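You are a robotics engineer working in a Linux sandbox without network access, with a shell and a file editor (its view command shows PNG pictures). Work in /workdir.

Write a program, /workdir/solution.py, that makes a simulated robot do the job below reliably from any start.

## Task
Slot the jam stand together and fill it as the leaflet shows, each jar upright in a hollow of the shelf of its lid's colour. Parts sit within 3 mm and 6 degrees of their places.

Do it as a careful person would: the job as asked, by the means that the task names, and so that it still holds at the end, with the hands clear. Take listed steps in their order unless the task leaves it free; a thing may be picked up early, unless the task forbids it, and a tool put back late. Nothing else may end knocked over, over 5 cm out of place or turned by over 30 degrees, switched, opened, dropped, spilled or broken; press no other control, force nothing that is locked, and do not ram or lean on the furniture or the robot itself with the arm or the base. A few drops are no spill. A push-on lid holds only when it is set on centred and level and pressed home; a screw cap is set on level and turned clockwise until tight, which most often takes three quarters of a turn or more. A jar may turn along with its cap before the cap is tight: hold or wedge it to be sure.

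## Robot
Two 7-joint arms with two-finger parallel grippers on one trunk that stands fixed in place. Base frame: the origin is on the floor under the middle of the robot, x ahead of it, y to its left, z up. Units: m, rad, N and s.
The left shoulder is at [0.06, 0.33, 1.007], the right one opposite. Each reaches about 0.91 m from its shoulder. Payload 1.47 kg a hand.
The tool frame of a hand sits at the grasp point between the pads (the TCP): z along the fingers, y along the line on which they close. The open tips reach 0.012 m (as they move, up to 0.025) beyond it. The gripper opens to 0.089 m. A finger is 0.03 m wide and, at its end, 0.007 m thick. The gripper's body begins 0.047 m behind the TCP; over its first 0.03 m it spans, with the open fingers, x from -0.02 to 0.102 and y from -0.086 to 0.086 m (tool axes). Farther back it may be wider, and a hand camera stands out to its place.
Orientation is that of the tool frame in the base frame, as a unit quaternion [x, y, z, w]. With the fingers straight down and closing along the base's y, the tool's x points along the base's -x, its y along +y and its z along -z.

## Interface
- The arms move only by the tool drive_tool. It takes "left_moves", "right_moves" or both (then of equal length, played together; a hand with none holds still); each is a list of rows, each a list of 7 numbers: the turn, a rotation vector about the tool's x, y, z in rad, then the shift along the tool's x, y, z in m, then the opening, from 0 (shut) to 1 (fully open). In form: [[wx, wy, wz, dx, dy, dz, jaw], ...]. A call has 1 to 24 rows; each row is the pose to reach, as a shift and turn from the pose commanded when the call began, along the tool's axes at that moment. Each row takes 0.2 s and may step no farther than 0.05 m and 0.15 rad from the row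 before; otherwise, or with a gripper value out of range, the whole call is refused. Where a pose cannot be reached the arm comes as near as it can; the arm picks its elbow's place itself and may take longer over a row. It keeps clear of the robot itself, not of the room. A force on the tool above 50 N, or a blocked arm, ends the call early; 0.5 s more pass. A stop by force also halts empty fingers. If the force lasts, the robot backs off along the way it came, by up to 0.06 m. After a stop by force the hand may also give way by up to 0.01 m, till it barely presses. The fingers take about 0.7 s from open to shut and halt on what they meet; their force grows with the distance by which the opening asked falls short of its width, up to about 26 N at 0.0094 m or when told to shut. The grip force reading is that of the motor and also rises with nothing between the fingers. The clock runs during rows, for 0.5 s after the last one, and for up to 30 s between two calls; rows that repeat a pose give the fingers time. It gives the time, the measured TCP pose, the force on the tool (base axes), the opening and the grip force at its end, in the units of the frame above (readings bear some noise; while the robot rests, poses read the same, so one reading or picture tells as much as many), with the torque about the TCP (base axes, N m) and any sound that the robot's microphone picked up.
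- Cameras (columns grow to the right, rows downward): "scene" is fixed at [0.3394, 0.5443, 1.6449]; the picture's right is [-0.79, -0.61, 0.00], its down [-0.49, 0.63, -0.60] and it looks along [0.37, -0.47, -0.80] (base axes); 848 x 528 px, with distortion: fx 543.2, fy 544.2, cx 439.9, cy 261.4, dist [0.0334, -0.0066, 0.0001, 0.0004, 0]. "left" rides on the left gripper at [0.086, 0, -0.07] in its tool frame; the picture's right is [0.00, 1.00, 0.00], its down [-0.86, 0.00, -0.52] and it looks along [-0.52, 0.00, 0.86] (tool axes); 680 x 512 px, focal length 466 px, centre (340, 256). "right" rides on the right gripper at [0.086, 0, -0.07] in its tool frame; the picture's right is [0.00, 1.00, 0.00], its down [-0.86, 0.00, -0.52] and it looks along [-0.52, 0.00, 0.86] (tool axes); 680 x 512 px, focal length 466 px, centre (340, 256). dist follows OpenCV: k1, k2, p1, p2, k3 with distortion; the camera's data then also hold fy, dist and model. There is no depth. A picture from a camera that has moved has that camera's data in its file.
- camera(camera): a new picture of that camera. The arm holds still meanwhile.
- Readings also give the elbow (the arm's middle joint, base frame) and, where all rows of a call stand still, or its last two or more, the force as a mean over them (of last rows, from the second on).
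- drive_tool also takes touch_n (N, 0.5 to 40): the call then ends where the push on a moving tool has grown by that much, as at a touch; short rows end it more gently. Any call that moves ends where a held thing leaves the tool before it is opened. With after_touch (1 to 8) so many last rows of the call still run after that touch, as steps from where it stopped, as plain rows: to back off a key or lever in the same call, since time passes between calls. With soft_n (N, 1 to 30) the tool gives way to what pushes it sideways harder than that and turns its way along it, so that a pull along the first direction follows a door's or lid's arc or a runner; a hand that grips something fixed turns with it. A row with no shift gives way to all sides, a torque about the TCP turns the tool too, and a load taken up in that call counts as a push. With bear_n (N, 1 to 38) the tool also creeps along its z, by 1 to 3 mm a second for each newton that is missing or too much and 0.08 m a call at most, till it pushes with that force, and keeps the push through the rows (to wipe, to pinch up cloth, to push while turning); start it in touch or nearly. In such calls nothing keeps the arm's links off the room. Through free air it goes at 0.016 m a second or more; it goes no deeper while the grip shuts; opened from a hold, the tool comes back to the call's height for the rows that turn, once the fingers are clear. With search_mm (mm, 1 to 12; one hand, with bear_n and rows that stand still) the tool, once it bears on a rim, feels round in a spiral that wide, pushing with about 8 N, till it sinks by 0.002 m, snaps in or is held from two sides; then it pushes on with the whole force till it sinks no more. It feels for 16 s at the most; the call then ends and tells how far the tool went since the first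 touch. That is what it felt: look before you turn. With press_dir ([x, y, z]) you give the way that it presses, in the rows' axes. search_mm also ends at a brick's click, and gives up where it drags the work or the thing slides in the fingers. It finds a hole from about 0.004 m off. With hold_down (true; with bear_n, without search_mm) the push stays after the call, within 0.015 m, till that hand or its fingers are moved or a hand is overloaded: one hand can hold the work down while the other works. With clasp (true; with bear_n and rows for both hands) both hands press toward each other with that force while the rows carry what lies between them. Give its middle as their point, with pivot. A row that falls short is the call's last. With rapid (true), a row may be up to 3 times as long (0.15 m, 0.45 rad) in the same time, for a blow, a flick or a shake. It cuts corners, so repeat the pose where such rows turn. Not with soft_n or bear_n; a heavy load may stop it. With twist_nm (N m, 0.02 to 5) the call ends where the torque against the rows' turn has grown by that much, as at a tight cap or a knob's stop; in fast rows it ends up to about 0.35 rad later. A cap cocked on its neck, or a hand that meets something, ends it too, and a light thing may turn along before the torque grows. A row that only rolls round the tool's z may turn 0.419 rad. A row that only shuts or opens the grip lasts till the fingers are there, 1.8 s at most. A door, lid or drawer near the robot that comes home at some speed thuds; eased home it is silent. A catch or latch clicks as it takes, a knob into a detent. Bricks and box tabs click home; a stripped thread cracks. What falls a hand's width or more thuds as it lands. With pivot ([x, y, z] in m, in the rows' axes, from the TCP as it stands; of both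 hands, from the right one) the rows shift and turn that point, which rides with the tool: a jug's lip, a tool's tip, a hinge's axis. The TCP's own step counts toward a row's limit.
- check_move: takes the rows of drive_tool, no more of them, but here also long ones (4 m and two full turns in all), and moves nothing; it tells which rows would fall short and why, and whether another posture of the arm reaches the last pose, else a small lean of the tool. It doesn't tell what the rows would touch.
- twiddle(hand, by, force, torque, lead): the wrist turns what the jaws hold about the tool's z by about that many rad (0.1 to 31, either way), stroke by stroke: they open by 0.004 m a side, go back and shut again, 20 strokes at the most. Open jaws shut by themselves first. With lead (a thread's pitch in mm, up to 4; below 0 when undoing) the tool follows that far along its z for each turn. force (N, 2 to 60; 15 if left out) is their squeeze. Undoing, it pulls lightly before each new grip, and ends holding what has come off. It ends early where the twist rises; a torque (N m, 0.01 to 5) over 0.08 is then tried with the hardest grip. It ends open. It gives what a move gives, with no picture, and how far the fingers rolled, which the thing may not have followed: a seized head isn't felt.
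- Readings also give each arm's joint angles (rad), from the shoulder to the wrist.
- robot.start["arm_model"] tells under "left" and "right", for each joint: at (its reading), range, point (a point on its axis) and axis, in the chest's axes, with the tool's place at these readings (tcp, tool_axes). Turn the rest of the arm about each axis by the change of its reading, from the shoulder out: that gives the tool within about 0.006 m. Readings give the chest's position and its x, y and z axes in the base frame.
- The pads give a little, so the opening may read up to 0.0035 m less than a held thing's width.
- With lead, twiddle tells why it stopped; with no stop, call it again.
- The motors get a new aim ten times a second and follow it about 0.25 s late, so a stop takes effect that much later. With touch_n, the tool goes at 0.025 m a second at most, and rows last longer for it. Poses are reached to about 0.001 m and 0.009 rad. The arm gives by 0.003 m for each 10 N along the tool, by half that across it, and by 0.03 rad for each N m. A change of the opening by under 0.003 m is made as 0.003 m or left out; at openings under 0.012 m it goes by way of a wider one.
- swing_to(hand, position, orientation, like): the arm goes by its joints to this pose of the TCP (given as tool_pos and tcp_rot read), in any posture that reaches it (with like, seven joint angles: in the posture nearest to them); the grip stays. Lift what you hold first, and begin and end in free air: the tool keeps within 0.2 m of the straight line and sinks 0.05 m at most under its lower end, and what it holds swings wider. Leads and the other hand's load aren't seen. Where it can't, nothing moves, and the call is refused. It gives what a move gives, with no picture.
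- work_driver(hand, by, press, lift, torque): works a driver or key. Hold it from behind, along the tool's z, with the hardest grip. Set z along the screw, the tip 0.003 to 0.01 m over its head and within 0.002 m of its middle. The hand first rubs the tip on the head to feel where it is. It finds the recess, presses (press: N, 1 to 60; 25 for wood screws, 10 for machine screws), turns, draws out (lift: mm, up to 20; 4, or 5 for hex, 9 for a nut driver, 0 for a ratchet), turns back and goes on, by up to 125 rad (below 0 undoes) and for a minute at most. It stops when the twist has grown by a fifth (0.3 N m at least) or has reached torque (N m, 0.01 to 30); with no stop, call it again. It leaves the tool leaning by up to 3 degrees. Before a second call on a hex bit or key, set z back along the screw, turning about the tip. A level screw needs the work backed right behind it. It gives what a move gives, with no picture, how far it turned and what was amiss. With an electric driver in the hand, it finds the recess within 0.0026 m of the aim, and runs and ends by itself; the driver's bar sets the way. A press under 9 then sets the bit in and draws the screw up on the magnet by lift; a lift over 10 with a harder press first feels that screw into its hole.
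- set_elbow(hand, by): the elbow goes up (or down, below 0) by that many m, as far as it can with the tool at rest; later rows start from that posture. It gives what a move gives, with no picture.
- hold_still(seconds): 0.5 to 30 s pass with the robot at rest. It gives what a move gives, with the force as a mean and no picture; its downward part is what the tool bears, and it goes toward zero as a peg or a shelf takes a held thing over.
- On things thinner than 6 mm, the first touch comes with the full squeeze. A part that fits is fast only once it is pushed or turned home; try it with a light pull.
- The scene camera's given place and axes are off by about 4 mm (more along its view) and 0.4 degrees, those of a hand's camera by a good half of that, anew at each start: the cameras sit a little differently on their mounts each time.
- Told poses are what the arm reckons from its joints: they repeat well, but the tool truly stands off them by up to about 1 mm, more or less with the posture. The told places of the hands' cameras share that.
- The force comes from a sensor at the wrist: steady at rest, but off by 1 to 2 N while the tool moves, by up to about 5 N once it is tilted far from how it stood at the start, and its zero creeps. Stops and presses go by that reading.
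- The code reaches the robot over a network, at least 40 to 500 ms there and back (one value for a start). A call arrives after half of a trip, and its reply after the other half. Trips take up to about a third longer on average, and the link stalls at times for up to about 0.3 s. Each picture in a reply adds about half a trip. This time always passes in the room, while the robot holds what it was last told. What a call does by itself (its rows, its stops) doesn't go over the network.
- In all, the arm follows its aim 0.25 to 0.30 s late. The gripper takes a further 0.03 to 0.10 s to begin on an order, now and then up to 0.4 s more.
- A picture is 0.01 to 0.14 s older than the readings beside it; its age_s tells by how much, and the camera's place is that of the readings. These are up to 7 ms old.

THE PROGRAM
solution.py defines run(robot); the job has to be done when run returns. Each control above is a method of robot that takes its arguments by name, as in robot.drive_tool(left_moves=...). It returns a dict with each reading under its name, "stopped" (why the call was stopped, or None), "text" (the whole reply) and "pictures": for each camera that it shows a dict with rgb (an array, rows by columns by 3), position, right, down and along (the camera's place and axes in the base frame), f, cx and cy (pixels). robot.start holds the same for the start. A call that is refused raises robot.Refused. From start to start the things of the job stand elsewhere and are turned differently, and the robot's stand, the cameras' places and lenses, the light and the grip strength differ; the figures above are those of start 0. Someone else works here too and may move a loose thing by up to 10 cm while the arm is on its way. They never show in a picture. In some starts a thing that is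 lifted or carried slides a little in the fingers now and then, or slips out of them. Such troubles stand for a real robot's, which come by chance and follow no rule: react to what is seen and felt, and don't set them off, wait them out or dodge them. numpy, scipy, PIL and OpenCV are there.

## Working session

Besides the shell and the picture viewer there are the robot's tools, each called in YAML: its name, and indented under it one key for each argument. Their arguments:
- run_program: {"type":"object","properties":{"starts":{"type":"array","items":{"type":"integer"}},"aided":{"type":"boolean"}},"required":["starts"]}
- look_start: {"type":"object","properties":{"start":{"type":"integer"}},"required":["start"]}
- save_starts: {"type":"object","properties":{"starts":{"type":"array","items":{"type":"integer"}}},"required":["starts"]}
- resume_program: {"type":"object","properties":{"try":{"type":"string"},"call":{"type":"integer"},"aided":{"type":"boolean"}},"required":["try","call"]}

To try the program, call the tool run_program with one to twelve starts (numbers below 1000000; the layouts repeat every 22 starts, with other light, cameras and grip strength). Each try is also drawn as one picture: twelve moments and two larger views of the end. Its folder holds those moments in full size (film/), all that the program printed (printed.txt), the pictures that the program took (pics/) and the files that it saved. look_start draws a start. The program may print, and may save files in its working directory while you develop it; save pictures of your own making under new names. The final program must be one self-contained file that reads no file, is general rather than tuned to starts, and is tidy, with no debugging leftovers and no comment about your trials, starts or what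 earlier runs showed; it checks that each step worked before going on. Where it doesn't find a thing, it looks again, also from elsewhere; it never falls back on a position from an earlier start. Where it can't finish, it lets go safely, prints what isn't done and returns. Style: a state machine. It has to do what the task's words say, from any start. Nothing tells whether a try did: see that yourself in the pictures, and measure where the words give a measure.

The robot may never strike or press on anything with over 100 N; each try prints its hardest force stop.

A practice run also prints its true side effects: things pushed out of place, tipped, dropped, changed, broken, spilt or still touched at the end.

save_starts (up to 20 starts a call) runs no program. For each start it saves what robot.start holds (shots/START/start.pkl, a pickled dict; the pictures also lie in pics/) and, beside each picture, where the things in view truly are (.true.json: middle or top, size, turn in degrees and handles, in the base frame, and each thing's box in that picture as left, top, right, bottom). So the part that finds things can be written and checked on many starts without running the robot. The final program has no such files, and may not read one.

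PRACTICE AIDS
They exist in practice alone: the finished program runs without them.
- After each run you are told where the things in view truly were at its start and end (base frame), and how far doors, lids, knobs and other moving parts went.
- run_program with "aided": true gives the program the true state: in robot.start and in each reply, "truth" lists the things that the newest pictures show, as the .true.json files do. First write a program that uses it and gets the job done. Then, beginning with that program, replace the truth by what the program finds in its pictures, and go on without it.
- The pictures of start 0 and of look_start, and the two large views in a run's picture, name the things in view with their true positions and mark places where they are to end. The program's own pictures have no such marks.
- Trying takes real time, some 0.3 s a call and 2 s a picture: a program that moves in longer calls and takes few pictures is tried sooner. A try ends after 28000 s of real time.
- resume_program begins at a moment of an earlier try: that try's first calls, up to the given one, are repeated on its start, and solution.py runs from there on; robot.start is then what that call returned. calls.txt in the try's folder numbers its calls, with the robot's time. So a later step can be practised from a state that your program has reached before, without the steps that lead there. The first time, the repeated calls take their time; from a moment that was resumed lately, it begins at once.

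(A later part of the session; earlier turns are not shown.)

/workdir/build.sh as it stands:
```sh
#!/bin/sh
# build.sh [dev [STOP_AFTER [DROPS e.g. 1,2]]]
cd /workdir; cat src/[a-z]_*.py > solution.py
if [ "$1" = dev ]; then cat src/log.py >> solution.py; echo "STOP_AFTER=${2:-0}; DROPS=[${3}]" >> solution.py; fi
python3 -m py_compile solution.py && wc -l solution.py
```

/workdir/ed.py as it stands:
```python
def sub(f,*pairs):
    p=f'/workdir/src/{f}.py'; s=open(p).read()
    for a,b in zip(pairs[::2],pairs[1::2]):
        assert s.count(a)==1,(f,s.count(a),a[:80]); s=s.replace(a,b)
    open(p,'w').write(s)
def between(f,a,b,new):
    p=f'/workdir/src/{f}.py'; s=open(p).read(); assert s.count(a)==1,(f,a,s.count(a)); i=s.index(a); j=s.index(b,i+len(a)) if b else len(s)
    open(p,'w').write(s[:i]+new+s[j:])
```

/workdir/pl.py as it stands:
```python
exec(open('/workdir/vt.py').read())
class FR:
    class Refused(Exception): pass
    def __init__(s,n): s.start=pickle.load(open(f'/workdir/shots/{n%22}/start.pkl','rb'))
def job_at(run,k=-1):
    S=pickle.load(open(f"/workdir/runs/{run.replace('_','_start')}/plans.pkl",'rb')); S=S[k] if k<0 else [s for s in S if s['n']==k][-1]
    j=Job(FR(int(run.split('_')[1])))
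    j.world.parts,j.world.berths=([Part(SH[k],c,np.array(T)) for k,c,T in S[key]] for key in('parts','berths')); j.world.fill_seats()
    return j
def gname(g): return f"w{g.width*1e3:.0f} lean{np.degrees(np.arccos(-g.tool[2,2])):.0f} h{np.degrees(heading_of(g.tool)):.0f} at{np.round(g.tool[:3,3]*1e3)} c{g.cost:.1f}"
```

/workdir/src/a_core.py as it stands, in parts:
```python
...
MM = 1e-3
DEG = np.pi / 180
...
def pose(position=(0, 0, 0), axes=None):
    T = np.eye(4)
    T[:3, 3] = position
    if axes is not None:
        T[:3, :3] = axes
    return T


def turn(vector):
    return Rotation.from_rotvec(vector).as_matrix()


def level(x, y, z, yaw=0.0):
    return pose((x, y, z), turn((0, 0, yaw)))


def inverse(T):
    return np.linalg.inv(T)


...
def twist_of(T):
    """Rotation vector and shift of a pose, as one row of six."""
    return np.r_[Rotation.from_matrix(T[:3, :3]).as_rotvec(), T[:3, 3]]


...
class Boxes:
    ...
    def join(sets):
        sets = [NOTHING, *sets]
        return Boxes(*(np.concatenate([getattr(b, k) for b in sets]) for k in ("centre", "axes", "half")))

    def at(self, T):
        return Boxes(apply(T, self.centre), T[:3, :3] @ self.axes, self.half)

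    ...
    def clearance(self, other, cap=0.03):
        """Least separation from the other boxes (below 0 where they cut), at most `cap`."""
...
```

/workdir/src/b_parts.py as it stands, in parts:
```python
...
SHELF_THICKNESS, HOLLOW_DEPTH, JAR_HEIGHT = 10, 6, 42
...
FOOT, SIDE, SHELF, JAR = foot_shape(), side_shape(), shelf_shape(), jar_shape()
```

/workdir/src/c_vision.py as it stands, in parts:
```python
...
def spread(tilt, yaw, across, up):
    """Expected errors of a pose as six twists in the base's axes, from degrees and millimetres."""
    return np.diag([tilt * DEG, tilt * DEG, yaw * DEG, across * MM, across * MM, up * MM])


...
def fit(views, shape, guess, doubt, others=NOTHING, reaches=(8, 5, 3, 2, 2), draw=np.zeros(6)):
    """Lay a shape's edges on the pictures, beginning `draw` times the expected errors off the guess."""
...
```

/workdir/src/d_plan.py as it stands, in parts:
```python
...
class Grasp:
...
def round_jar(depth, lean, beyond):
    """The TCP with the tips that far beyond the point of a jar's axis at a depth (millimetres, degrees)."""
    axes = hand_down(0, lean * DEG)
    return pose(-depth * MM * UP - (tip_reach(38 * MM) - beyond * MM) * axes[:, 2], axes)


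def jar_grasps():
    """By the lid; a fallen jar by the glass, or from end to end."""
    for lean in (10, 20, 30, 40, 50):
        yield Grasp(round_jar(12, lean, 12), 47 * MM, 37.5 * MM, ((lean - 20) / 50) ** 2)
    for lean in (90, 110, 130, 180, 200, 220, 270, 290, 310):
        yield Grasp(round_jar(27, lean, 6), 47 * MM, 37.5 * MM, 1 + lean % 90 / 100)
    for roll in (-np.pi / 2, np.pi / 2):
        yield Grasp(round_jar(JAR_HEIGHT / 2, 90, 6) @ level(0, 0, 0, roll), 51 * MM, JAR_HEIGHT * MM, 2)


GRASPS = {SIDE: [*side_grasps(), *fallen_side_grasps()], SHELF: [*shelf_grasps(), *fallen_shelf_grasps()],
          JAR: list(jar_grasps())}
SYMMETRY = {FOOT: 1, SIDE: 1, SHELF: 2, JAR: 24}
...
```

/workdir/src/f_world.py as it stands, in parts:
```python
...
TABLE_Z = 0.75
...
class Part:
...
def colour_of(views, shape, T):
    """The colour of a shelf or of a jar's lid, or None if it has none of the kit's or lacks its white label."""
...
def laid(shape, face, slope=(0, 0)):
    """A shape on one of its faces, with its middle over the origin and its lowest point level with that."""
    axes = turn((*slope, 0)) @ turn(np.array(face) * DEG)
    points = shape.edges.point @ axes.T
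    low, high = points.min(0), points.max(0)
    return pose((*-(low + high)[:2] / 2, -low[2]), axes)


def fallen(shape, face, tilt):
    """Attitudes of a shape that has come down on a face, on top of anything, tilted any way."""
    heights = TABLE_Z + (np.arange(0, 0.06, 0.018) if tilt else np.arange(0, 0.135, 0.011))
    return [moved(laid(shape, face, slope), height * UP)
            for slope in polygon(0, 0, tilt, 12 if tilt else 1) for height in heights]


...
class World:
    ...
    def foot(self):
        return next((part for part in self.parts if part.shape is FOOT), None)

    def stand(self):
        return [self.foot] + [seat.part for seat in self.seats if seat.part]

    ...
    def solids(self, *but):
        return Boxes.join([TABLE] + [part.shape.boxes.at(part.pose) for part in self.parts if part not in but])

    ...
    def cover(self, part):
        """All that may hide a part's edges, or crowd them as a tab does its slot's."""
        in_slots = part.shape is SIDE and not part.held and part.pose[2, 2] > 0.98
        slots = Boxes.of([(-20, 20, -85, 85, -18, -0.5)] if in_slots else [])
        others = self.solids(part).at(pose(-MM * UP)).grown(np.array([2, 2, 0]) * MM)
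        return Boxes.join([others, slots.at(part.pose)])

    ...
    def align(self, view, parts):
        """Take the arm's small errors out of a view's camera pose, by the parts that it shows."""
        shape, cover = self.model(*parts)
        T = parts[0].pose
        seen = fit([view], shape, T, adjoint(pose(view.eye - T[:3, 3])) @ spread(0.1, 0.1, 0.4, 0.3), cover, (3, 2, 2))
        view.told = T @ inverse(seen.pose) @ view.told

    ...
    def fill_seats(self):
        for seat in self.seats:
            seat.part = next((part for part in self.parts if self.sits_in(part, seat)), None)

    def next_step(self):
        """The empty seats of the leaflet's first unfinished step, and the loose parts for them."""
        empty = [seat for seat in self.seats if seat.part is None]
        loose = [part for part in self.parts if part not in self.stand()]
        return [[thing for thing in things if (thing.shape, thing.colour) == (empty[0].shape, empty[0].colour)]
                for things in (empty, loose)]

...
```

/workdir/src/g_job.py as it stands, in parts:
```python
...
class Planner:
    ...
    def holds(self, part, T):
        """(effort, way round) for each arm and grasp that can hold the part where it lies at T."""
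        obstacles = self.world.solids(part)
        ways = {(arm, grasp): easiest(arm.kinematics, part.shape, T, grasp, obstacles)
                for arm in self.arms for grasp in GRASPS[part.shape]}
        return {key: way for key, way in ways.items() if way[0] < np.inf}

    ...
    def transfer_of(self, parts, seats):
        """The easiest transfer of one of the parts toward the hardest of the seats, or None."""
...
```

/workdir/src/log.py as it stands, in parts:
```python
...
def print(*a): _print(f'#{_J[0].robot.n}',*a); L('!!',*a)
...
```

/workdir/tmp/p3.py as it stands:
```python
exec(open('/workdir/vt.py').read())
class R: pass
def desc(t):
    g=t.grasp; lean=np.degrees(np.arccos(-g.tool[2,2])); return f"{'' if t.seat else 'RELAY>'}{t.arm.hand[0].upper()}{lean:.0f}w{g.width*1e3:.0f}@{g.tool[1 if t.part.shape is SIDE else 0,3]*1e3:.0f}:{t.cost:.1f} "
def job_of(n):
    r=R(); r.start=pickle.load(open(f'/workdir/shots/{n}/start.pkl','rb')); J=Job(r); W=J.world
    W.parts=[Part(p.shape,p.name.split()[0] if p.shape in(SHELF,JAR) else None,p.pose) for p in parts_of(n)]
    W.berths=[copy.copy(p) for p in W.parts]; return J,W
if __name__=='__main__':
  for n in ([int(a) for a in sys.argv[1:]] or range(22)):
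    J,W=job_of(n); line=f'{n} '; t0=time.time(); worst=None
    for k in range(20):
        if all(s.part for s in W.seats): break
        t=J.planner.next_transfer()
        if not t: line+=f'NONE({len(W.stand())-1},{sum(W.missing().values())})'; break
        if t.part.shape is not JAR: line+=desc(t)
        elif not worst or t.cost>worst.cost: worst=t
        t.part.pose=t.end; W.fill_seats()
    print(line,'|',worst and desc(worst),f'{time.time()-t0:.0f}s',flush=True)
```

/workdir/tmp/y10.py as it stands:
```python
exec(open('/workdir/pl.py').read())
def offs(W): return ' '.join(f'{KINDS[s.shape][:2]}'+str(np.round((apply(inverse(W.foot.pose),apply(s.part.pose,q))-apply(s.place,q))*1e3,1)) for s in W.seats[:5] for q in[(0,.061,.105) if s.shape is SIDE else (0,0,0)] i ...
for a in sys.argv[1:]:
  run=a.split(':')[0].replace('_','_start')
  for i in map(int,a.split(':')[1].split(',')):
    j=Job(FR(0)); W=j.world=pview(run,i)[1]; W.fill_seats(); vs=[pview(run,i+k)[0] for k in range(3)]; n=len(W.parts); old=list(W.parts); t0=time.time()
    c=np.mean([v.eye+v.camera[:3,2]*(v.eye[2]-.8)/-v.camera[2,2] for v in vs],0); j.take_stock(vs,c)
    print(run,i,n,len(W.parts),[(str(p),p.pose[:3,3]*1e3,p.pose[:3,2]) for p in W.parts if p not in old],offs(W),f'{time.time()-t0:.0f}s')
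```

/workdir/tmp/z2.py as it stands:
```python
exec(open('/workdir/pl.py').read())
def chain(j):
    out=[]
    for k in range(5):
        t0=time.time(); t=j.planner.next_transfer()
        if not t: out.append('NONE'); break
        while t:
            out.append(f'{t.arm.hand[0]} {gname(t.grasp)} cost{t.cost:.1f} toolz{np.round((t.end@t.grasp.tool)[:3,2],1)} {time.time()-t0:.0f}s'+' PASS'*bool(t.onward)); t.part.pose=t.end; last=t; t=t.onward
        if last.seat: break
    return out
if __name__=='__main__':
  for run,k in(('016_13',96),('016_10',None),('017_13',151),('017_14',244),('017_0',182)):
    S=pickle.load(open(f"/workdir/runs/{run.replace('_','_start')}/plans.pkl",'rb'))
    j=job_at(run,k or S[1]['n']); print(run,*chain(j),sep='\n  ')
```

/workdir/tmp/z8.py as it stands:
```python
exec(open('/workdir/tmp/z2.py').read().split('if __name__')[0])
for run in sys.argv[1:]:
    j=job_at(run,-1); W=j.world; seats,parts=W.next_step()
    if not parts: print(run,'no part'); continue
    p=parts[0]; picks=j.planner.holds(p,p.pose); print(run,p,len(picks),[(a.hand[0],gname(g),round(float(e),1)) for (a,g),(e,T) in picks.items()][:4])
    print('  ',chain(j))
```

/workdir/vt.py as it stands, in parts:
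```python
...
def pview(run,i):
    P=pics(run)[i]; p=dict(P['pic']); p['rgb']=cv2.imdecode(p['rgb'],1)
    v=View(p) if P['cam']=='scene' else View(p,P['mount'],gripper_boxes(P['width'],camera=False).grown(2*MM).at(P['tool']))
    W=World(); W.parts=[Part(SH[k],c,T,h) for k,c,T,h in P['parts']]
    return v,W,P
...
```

View /workdir/tmp/a.png

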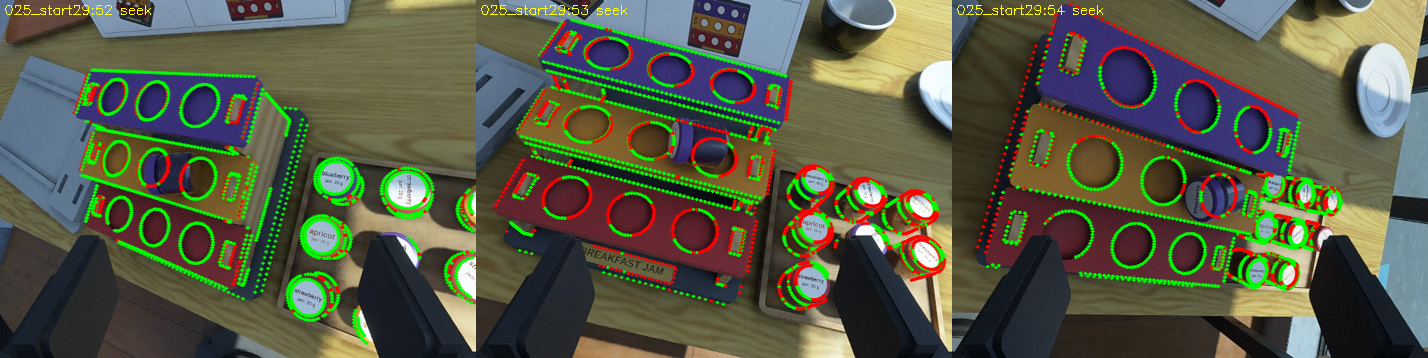

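```bash
cd /workdir && grep mounts runs/025_start29/log.txt; sed -n '/^class Fit/,/^class EdgeMaps/p' src/c_vision.py; cat > tmp/z9.py <<'E'
exec(open('/workdir/pl.py').read())
run='025_start29'; W=pview(run,52)[1]; W.fill_seats(); vs=[pview(run,52+k)[0] for k in range(3)]
def test():
  for yaw in (90,102,115):
    T=level(.616,-.024,.861,yaw*DEG)@pose(axes=turn((0,np.pi/2,0)))@pose((0,0,.021))
    s=fit(vs,JAR,T,spread(5,3,4,8),W.cover(Part(JAR,None,T)),(12,12,8,8,6,4,3,2)); print(s.support,s.proof,s.count,s.pose[:3,2],colour_of(vs,JAR,s.pose),JAR.boxes.at(s.pose).clearance(W.solids()))
test()
for v in vs:
    a=v.told.copy(); W.align(v,W.stand()); print(twist_of(inverse(a)@v.told)*1e3)
test()
E
python3 tmp/z9.py
```

```text
  mounts ['[-2.3 3.2 -1.2 -1.3 -1.2 -2.1]', '[0.3 0.3 0.1 -0.3 -0.8 -1.7]']
class Fit:
    """A measured pose, the share of its `count` edge points that agree, and the weight of its twists."""
    pose: np.ndarray
    support: float = 0.0
    count: int = 0
    information: np.ndarray = None

    @property
    def evidence(self):
        return self.support * self.count / (self.count + 10)

    @property
    def proof(self):
        """How many more points agree than would by chance."""
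        return (self.support - 0.5) * self.count


def fit(views, shape, guess, doubt, others=NOTHING, reaches=(8, 5, 3, 2, 2), draw=np.zeros(6)):
    """Lay a shape's edges on the pictures, beginning `draw` times the expected errors off the guess."""
    doubt = adjoint(pose(axes=guess[:3, :3].T)) @ doubt
    prior = np.linalg.inv(doubt @ doubt.T)
    T = guess @ from_twist(doubt @ draw)
    for reach in reaches:
        seen = [(view, visible_edges(view, shape, T, others)) for view in views]
        seen = [(view, edges) for view, edges in seen if len(edges.point) >= 12]
        if not seen:
            return Fit(guess)
        found, normal, strength = map(np.concatenate, zip(*(seek_edges(v, edges.at(T), reach) for v, edges in seen)))

        def misfit(P):
            return ((np.concatenate([v.project(apply(P, edges.point)) for v, edges in seen]) - found) * normal).sum(1)

        error = misfit(T)
        J = np.array([misfit(T @ from_twist(step)) - error for step in np.eye(6) * 1e-5]).T / 1e-5
        for scale in (0.7, 0.45, 0.3, 0.3):
            weight = strength / (1 + (error / (scale * reach + 0.3)) ** 2) ** 2
            information = J.T @ (weight[:, None] * J)
            pull = J.T @ (weight * error) + prior @ twist_of(inverse(guess) @ T)
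            T = T @ from_twist(-np.linalg.solve(information + prior, pull))
            error = misfit(T)
    zoom = np.concatenate([v.focal[0] / np.linalg.norm(edges.at(T).point - v.eye, axis=1) for v, edges in seen])
    agree = strength * (abs(error) < np.maximum(1.2, 0.25 * MM * zoom))
    pulls = (np.concatenate([leverage(v, edges.at(T)) for v, edges in seen]) @ polygon(0, 0, 1, 36).T) ** 2
    weakest = ((agree @ pulls + 2) / (pulls.sum(0) + 2)).min()
    return Fit(T, min(agree.mean(), weakest + 0.15), len(found), information)


def refit(views, shape, guess, doubt, others, starts=12, reaches=(8, 5, 3, 2, 2)):
    """A fit that starts again from round the guess where it fails to take hold."""
    best = fit(views, shape, guess, doubt, others, reaches)
    for draw in np.random.default_rng(0).normal(size=(starts, 6)):
        if best.support > 0.78 or not best.count:
            break
        other = fit(views, shape, guess, doubt, others, reaches, draw)
        if other.support > best.support + 0.08:
            best = other
    return best


MOUNT_SPREAD = np.array([0.005, 0.005, 0.005, 3 * MM, 3 * MM, 5 * MM])
ARM_SPREAD = np.array([0.0006, 0.0006, 0.0006, 0.3 * MM, 0.3 * MM, 0.3 * MM])


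def calibrate(sightings):
    """The mount that brings one camera's sightings (view, part, fit) of level parts into agreement."""
    views = list(dict.fromkeys(view for view, _, _ in sightings))
    parts = list(dict.fromkeys(part for _, part, _ in sightings))
    spread = np.r_[MOUNT_SPREAD, np.tile(ARM_SPREAD, len(views)), np.ones(3 * len(parts))]
    normal, pull = np.diag(spread ** -2), np.zeros(len(spread))
    for view, part, seen in sightings:
        in_camera = inverse(view.camera) @ seen.pose
        v, p = 6 + 6 * views.index(view), 6 + 6 * len(views) + 3 * parts.index(part)
        J = np.zeros((6, len(spread)))
        J[:, :6] = J[:, v:v + 6] = adjoint(inverse(in_camera))
        J[2:5, p:p + 3] = -np.eye(3)
        normal += J.T @ seen.information @ J
        pull += J.T @ seen.information @ twist_of(inverse(view.told @ in_camera) @ part.pose)
    return from_twist(np.linalg.solve(normal, pull)[:6])


# ---------------------------------------------------------------- searching a picture

class EdgeMaps:
0.45526493 -14.538899 325 [-0.04  0.99 -0.11] purple 0.0006997689319229294
0.456886 -13.753368 319 [-0.29  0.95 -0.15] purple -0.0008319657151731035
0.74964404 90.87043 364 [-0.49  0.83  0.26] purple -0.004089013037437245
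[-2.32  0.85  1.06  0.59 -0.49  1.09]
[-4.31  2.78 -0.14  0.14  0.31  1.1 ]
[ 1.4  -2.65 -0.78  0.12 -0.32 -0.27]
0.41730055 -26.877321 325 [-0.04  0.99 -0.1 ] purple -0.0018596975392858855
0.4338282 -21.241146 321 [-0.2   0.97 -0.15] purple -0.0014868361814726703
0.4531203 -14.907747 318 [-0.41  0.91 -0.09] None 0.0006731603244684459
```

```bash
cd /workdir && python3 - <<'E'
exec(open('/workdir/ed.py').read())
sub('f_world','''    heights = TABLE_Z + (np.arange(0, 0.06, 0.018) if tilt else np.arange(0, 0.135, 0.011))
''','''    heights = TABLE_Z + np.arange(0, 0.08 if tilt and shape is not JAR else 0.135, 0.018 if tilt else 0.011)
''')
between('d_plan','def jar_grasps():','GRASPS = {','''def jar_grasps():
    """By the lid; a fallen jar from any side by the lid, the middle or the glass, or from end to end."""
    for lean in (10, 20, 30, 40, 50):
        yield Grasp(round_jar(12, lean, 12), 47 * MM, 37.5 * MM, ((lean - 20) / 50) ** 2)
    for depth, lean in itertools.product((6, 20, 33), range(-160, 181, 20)):
        if 8 < depth + 6 * np.cos(lean * DEG) < 30 or 60 < abs(lean) < 120:
            yield Grasp(round_jar(depth, lean, 6), 47 * MM, 37.5 * MM, 2)
    for roll in (-np.pi / 2, np.pi / 2):
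        yield Grasp(round_jar(JAR_HEIGHT / 2, 90, 4) @ level(0, 0, 0, roll), 51 * MM, JAR_HEIGHT * MM, 2.5)


''')
E
./build.sh dev; python3 tmp/z8.py 025_22 025_24 025_25; python3 tmp/y10.py 025_29:52 | cut -c1-300
```

```text
2031 solution.py
025_22 purple jar 0 []
   ['NONE']
025_24 purple jar 10 [('l', 'w38 lean60 h0 at[ 15.  -0. -11.] c2.0', 0.3), ('l', 'w38 lean60 h0 at[-15.  -0. -11.] c2.0', 0.5), ('l', 'w38 lean80 h0 at[-18.  -0. -17.] c2.0', 1.9), ('r', 'w38 lean100 h0 at[-18.  -0.  -9.] c2.0', 0.5)]
   ['l w38 lean60 h0 at[-15.  -0. -11.] c2.0 cost4.6 toolz[ 0.9 -0.  -0.5] 5s', 'l w38 lean20 h0 at[-4. -0. -1.] c0.0 cost0.7 toolz[ 0.2 -0.3 -0.9] 2s']
025_25 orange jar 8 [('r', 'w38 lean80 h0 at[18. -0. -3.] c2.0', 0.7), ('r', 'w38 lean60 h0 at[15. -0.  3.] c2.0', 1.1), ('r', 'w38 lean80 h0 at[-18.  -0.  -3.] c2.0', 0.7), ('r', 'w38 lean100 h0 at[-18.  -0.  -9.] c2.0', 0.5)]
   ['r w38 lean60 h0 at[15. -0.  3.] c2.0 cost3.3 toolz[ 0.7 -0.5 -0.5] 4s']
025_start29 52 14 15 [('purple jar', array([606.58,  -6.46, 867.65]), array([-0.49,  0.83,  0.27]))] si[ 0.9 -0.2 -0.3] si[ 0.7 -0.  -0.7] sh[ 0.4 -0.3 -0.7] sh[ 0.7 -0.2 -0.7] sh[ 0.4 -0.3 -0.6] 36s
```

```bash
cd /workdir && cat > tmp/z10.py <<'E'
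exec(open('/workdir/tmp/p3.py').read().split('if __name__')[0])
rng=np.random.default_rng(int(sys.argv[1])); res=[]
for it in range(22):
    n=int(rng.integers(22)); J,W=job_of(n); k=int(rng.integers(5,14))
    for s in W.seats[:k]:
        p=[p for p in W.parts if (p.shape,p.colour)==(s.shape,s.colour) and p not in W.stand()][0]; p.pose=W.foot.pose@s.place; W.fill_seats()
    seats,parts=W.next_step(); p=parts[int(rng.integers(len(parts)))]; home=p.pose[:2,3].copy()
    for tr in range(500):
        xy=home+rng.normal(size=2)*.03+(W.foot.pose[:2,3]-home)*rng.uniform(0,.4)*(it%2)
        T=level(*xy,.7555,rng.uniform(0,6.28))@laid(JAR,(90,0,0))
        if JAR.boxes.at(T).clearance(W.solids(p))>0: break
    p.pose=T; t0=time.time(); t=J.planner.transfer_of([p],seats)
    res.append(f'{n}/{k}:'+(f'{t.cost:.1f}{"P" if t.onward else ""}' if t else f'NONE({len(J.planner.holds(p,T))})')+f' {time.time()-t0:.0f}s')
print(' | '.join(res))
E
python3 tmp/z10.py 1 & python3 tmp/z10.py 2; wait
```

```text
18/7:NONE(16) 2s | 4/10:2.7 4s | 8/8:3.3 7s | 4/13:4.4P 6s | 6/12:2.5 9s | 1/12:2.5 11s | 10/7:2.6 2s | 2/7:5.0P 4s | 18/12:4.0 8s | 9/13:4.4P 4s | 12/13:1.2 1s | 17/7:2.7 2s | 16/8:6.5P 7s | 8/11:1.0 2s | 10/13:2.9 4s | 15/5:NONE(12) 3s | 4/9:2.6 7s | 9/7:5.9P 2s | 3/13:2.8 4s | 13/5:4.5P 3s | 10/7:NONE(5) 2s | 5/9:4.6P 6s
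10/9:1.9 1s | 20/7:NONE(6) 2s | 18/12:3.3 8s | 21/6:NONE(0) 3s | 8/8:4.5P 8s | 8/5:NONE(0) 3s | 14/9:1.4 1s | 18/10:NONE(5) 3s | 0/9:3.9 4s | 19/7:4.2P 2s | 5/5:4.2P 3s | 12/8:4.5P 9s | 2/6:4.4P 5s | 3/5:2.6 3s | 4/13:2.6 5s | 11/13:1.3 1s | 3/12:4.4P 8s | 2/12:3.2 11s | 8/9:4.9P 6s | 14/11:4.1P 14s | 7/5:0.9 1s | 19/8:1.0 2s
```

```bash
cd /workdir && ls && cat build.sh && wc -l src/*.py
```

```text
__pycache__
bench.py
br.sh
build.sh
ed.py
held.py
layouts.pkl
lg.sh
mont.py
moves.py
old
pics
pl.py
pv.py
res.sh
runs
score.py
seats.py
shots
shots.py
solution.py
src
start0
tl.py
tmp
util.py
vt.py
#!/bin/sh
# build.sh [dev [STOP_AFTER [DROPS e.g. 1,2]]]
cd /workdir; cat src/[a-z]_*.py > solution.py
if [ "$1" = dev ]; then cat src/log.py >> solution.py; echo "STOP_AFTER=${2:-0}; DROPS=[${3}]" >> solution.py; fi
python3 -m py_compile solution.py && wc -l solution.py
   281 src/a_core.py
   152 src/b_parts.py
   257 src/c_vision.py
   235 src/d_plan.py
    34 src/dev.py
   135 src/e_arm.py
   328 src/f_world.py
   543 src/g_job.py
    99 src/log.py
    74 src/t1.py
     8 src/t2.py
    31 src/t3.py
    38 src/t4.py
  2215 total
```

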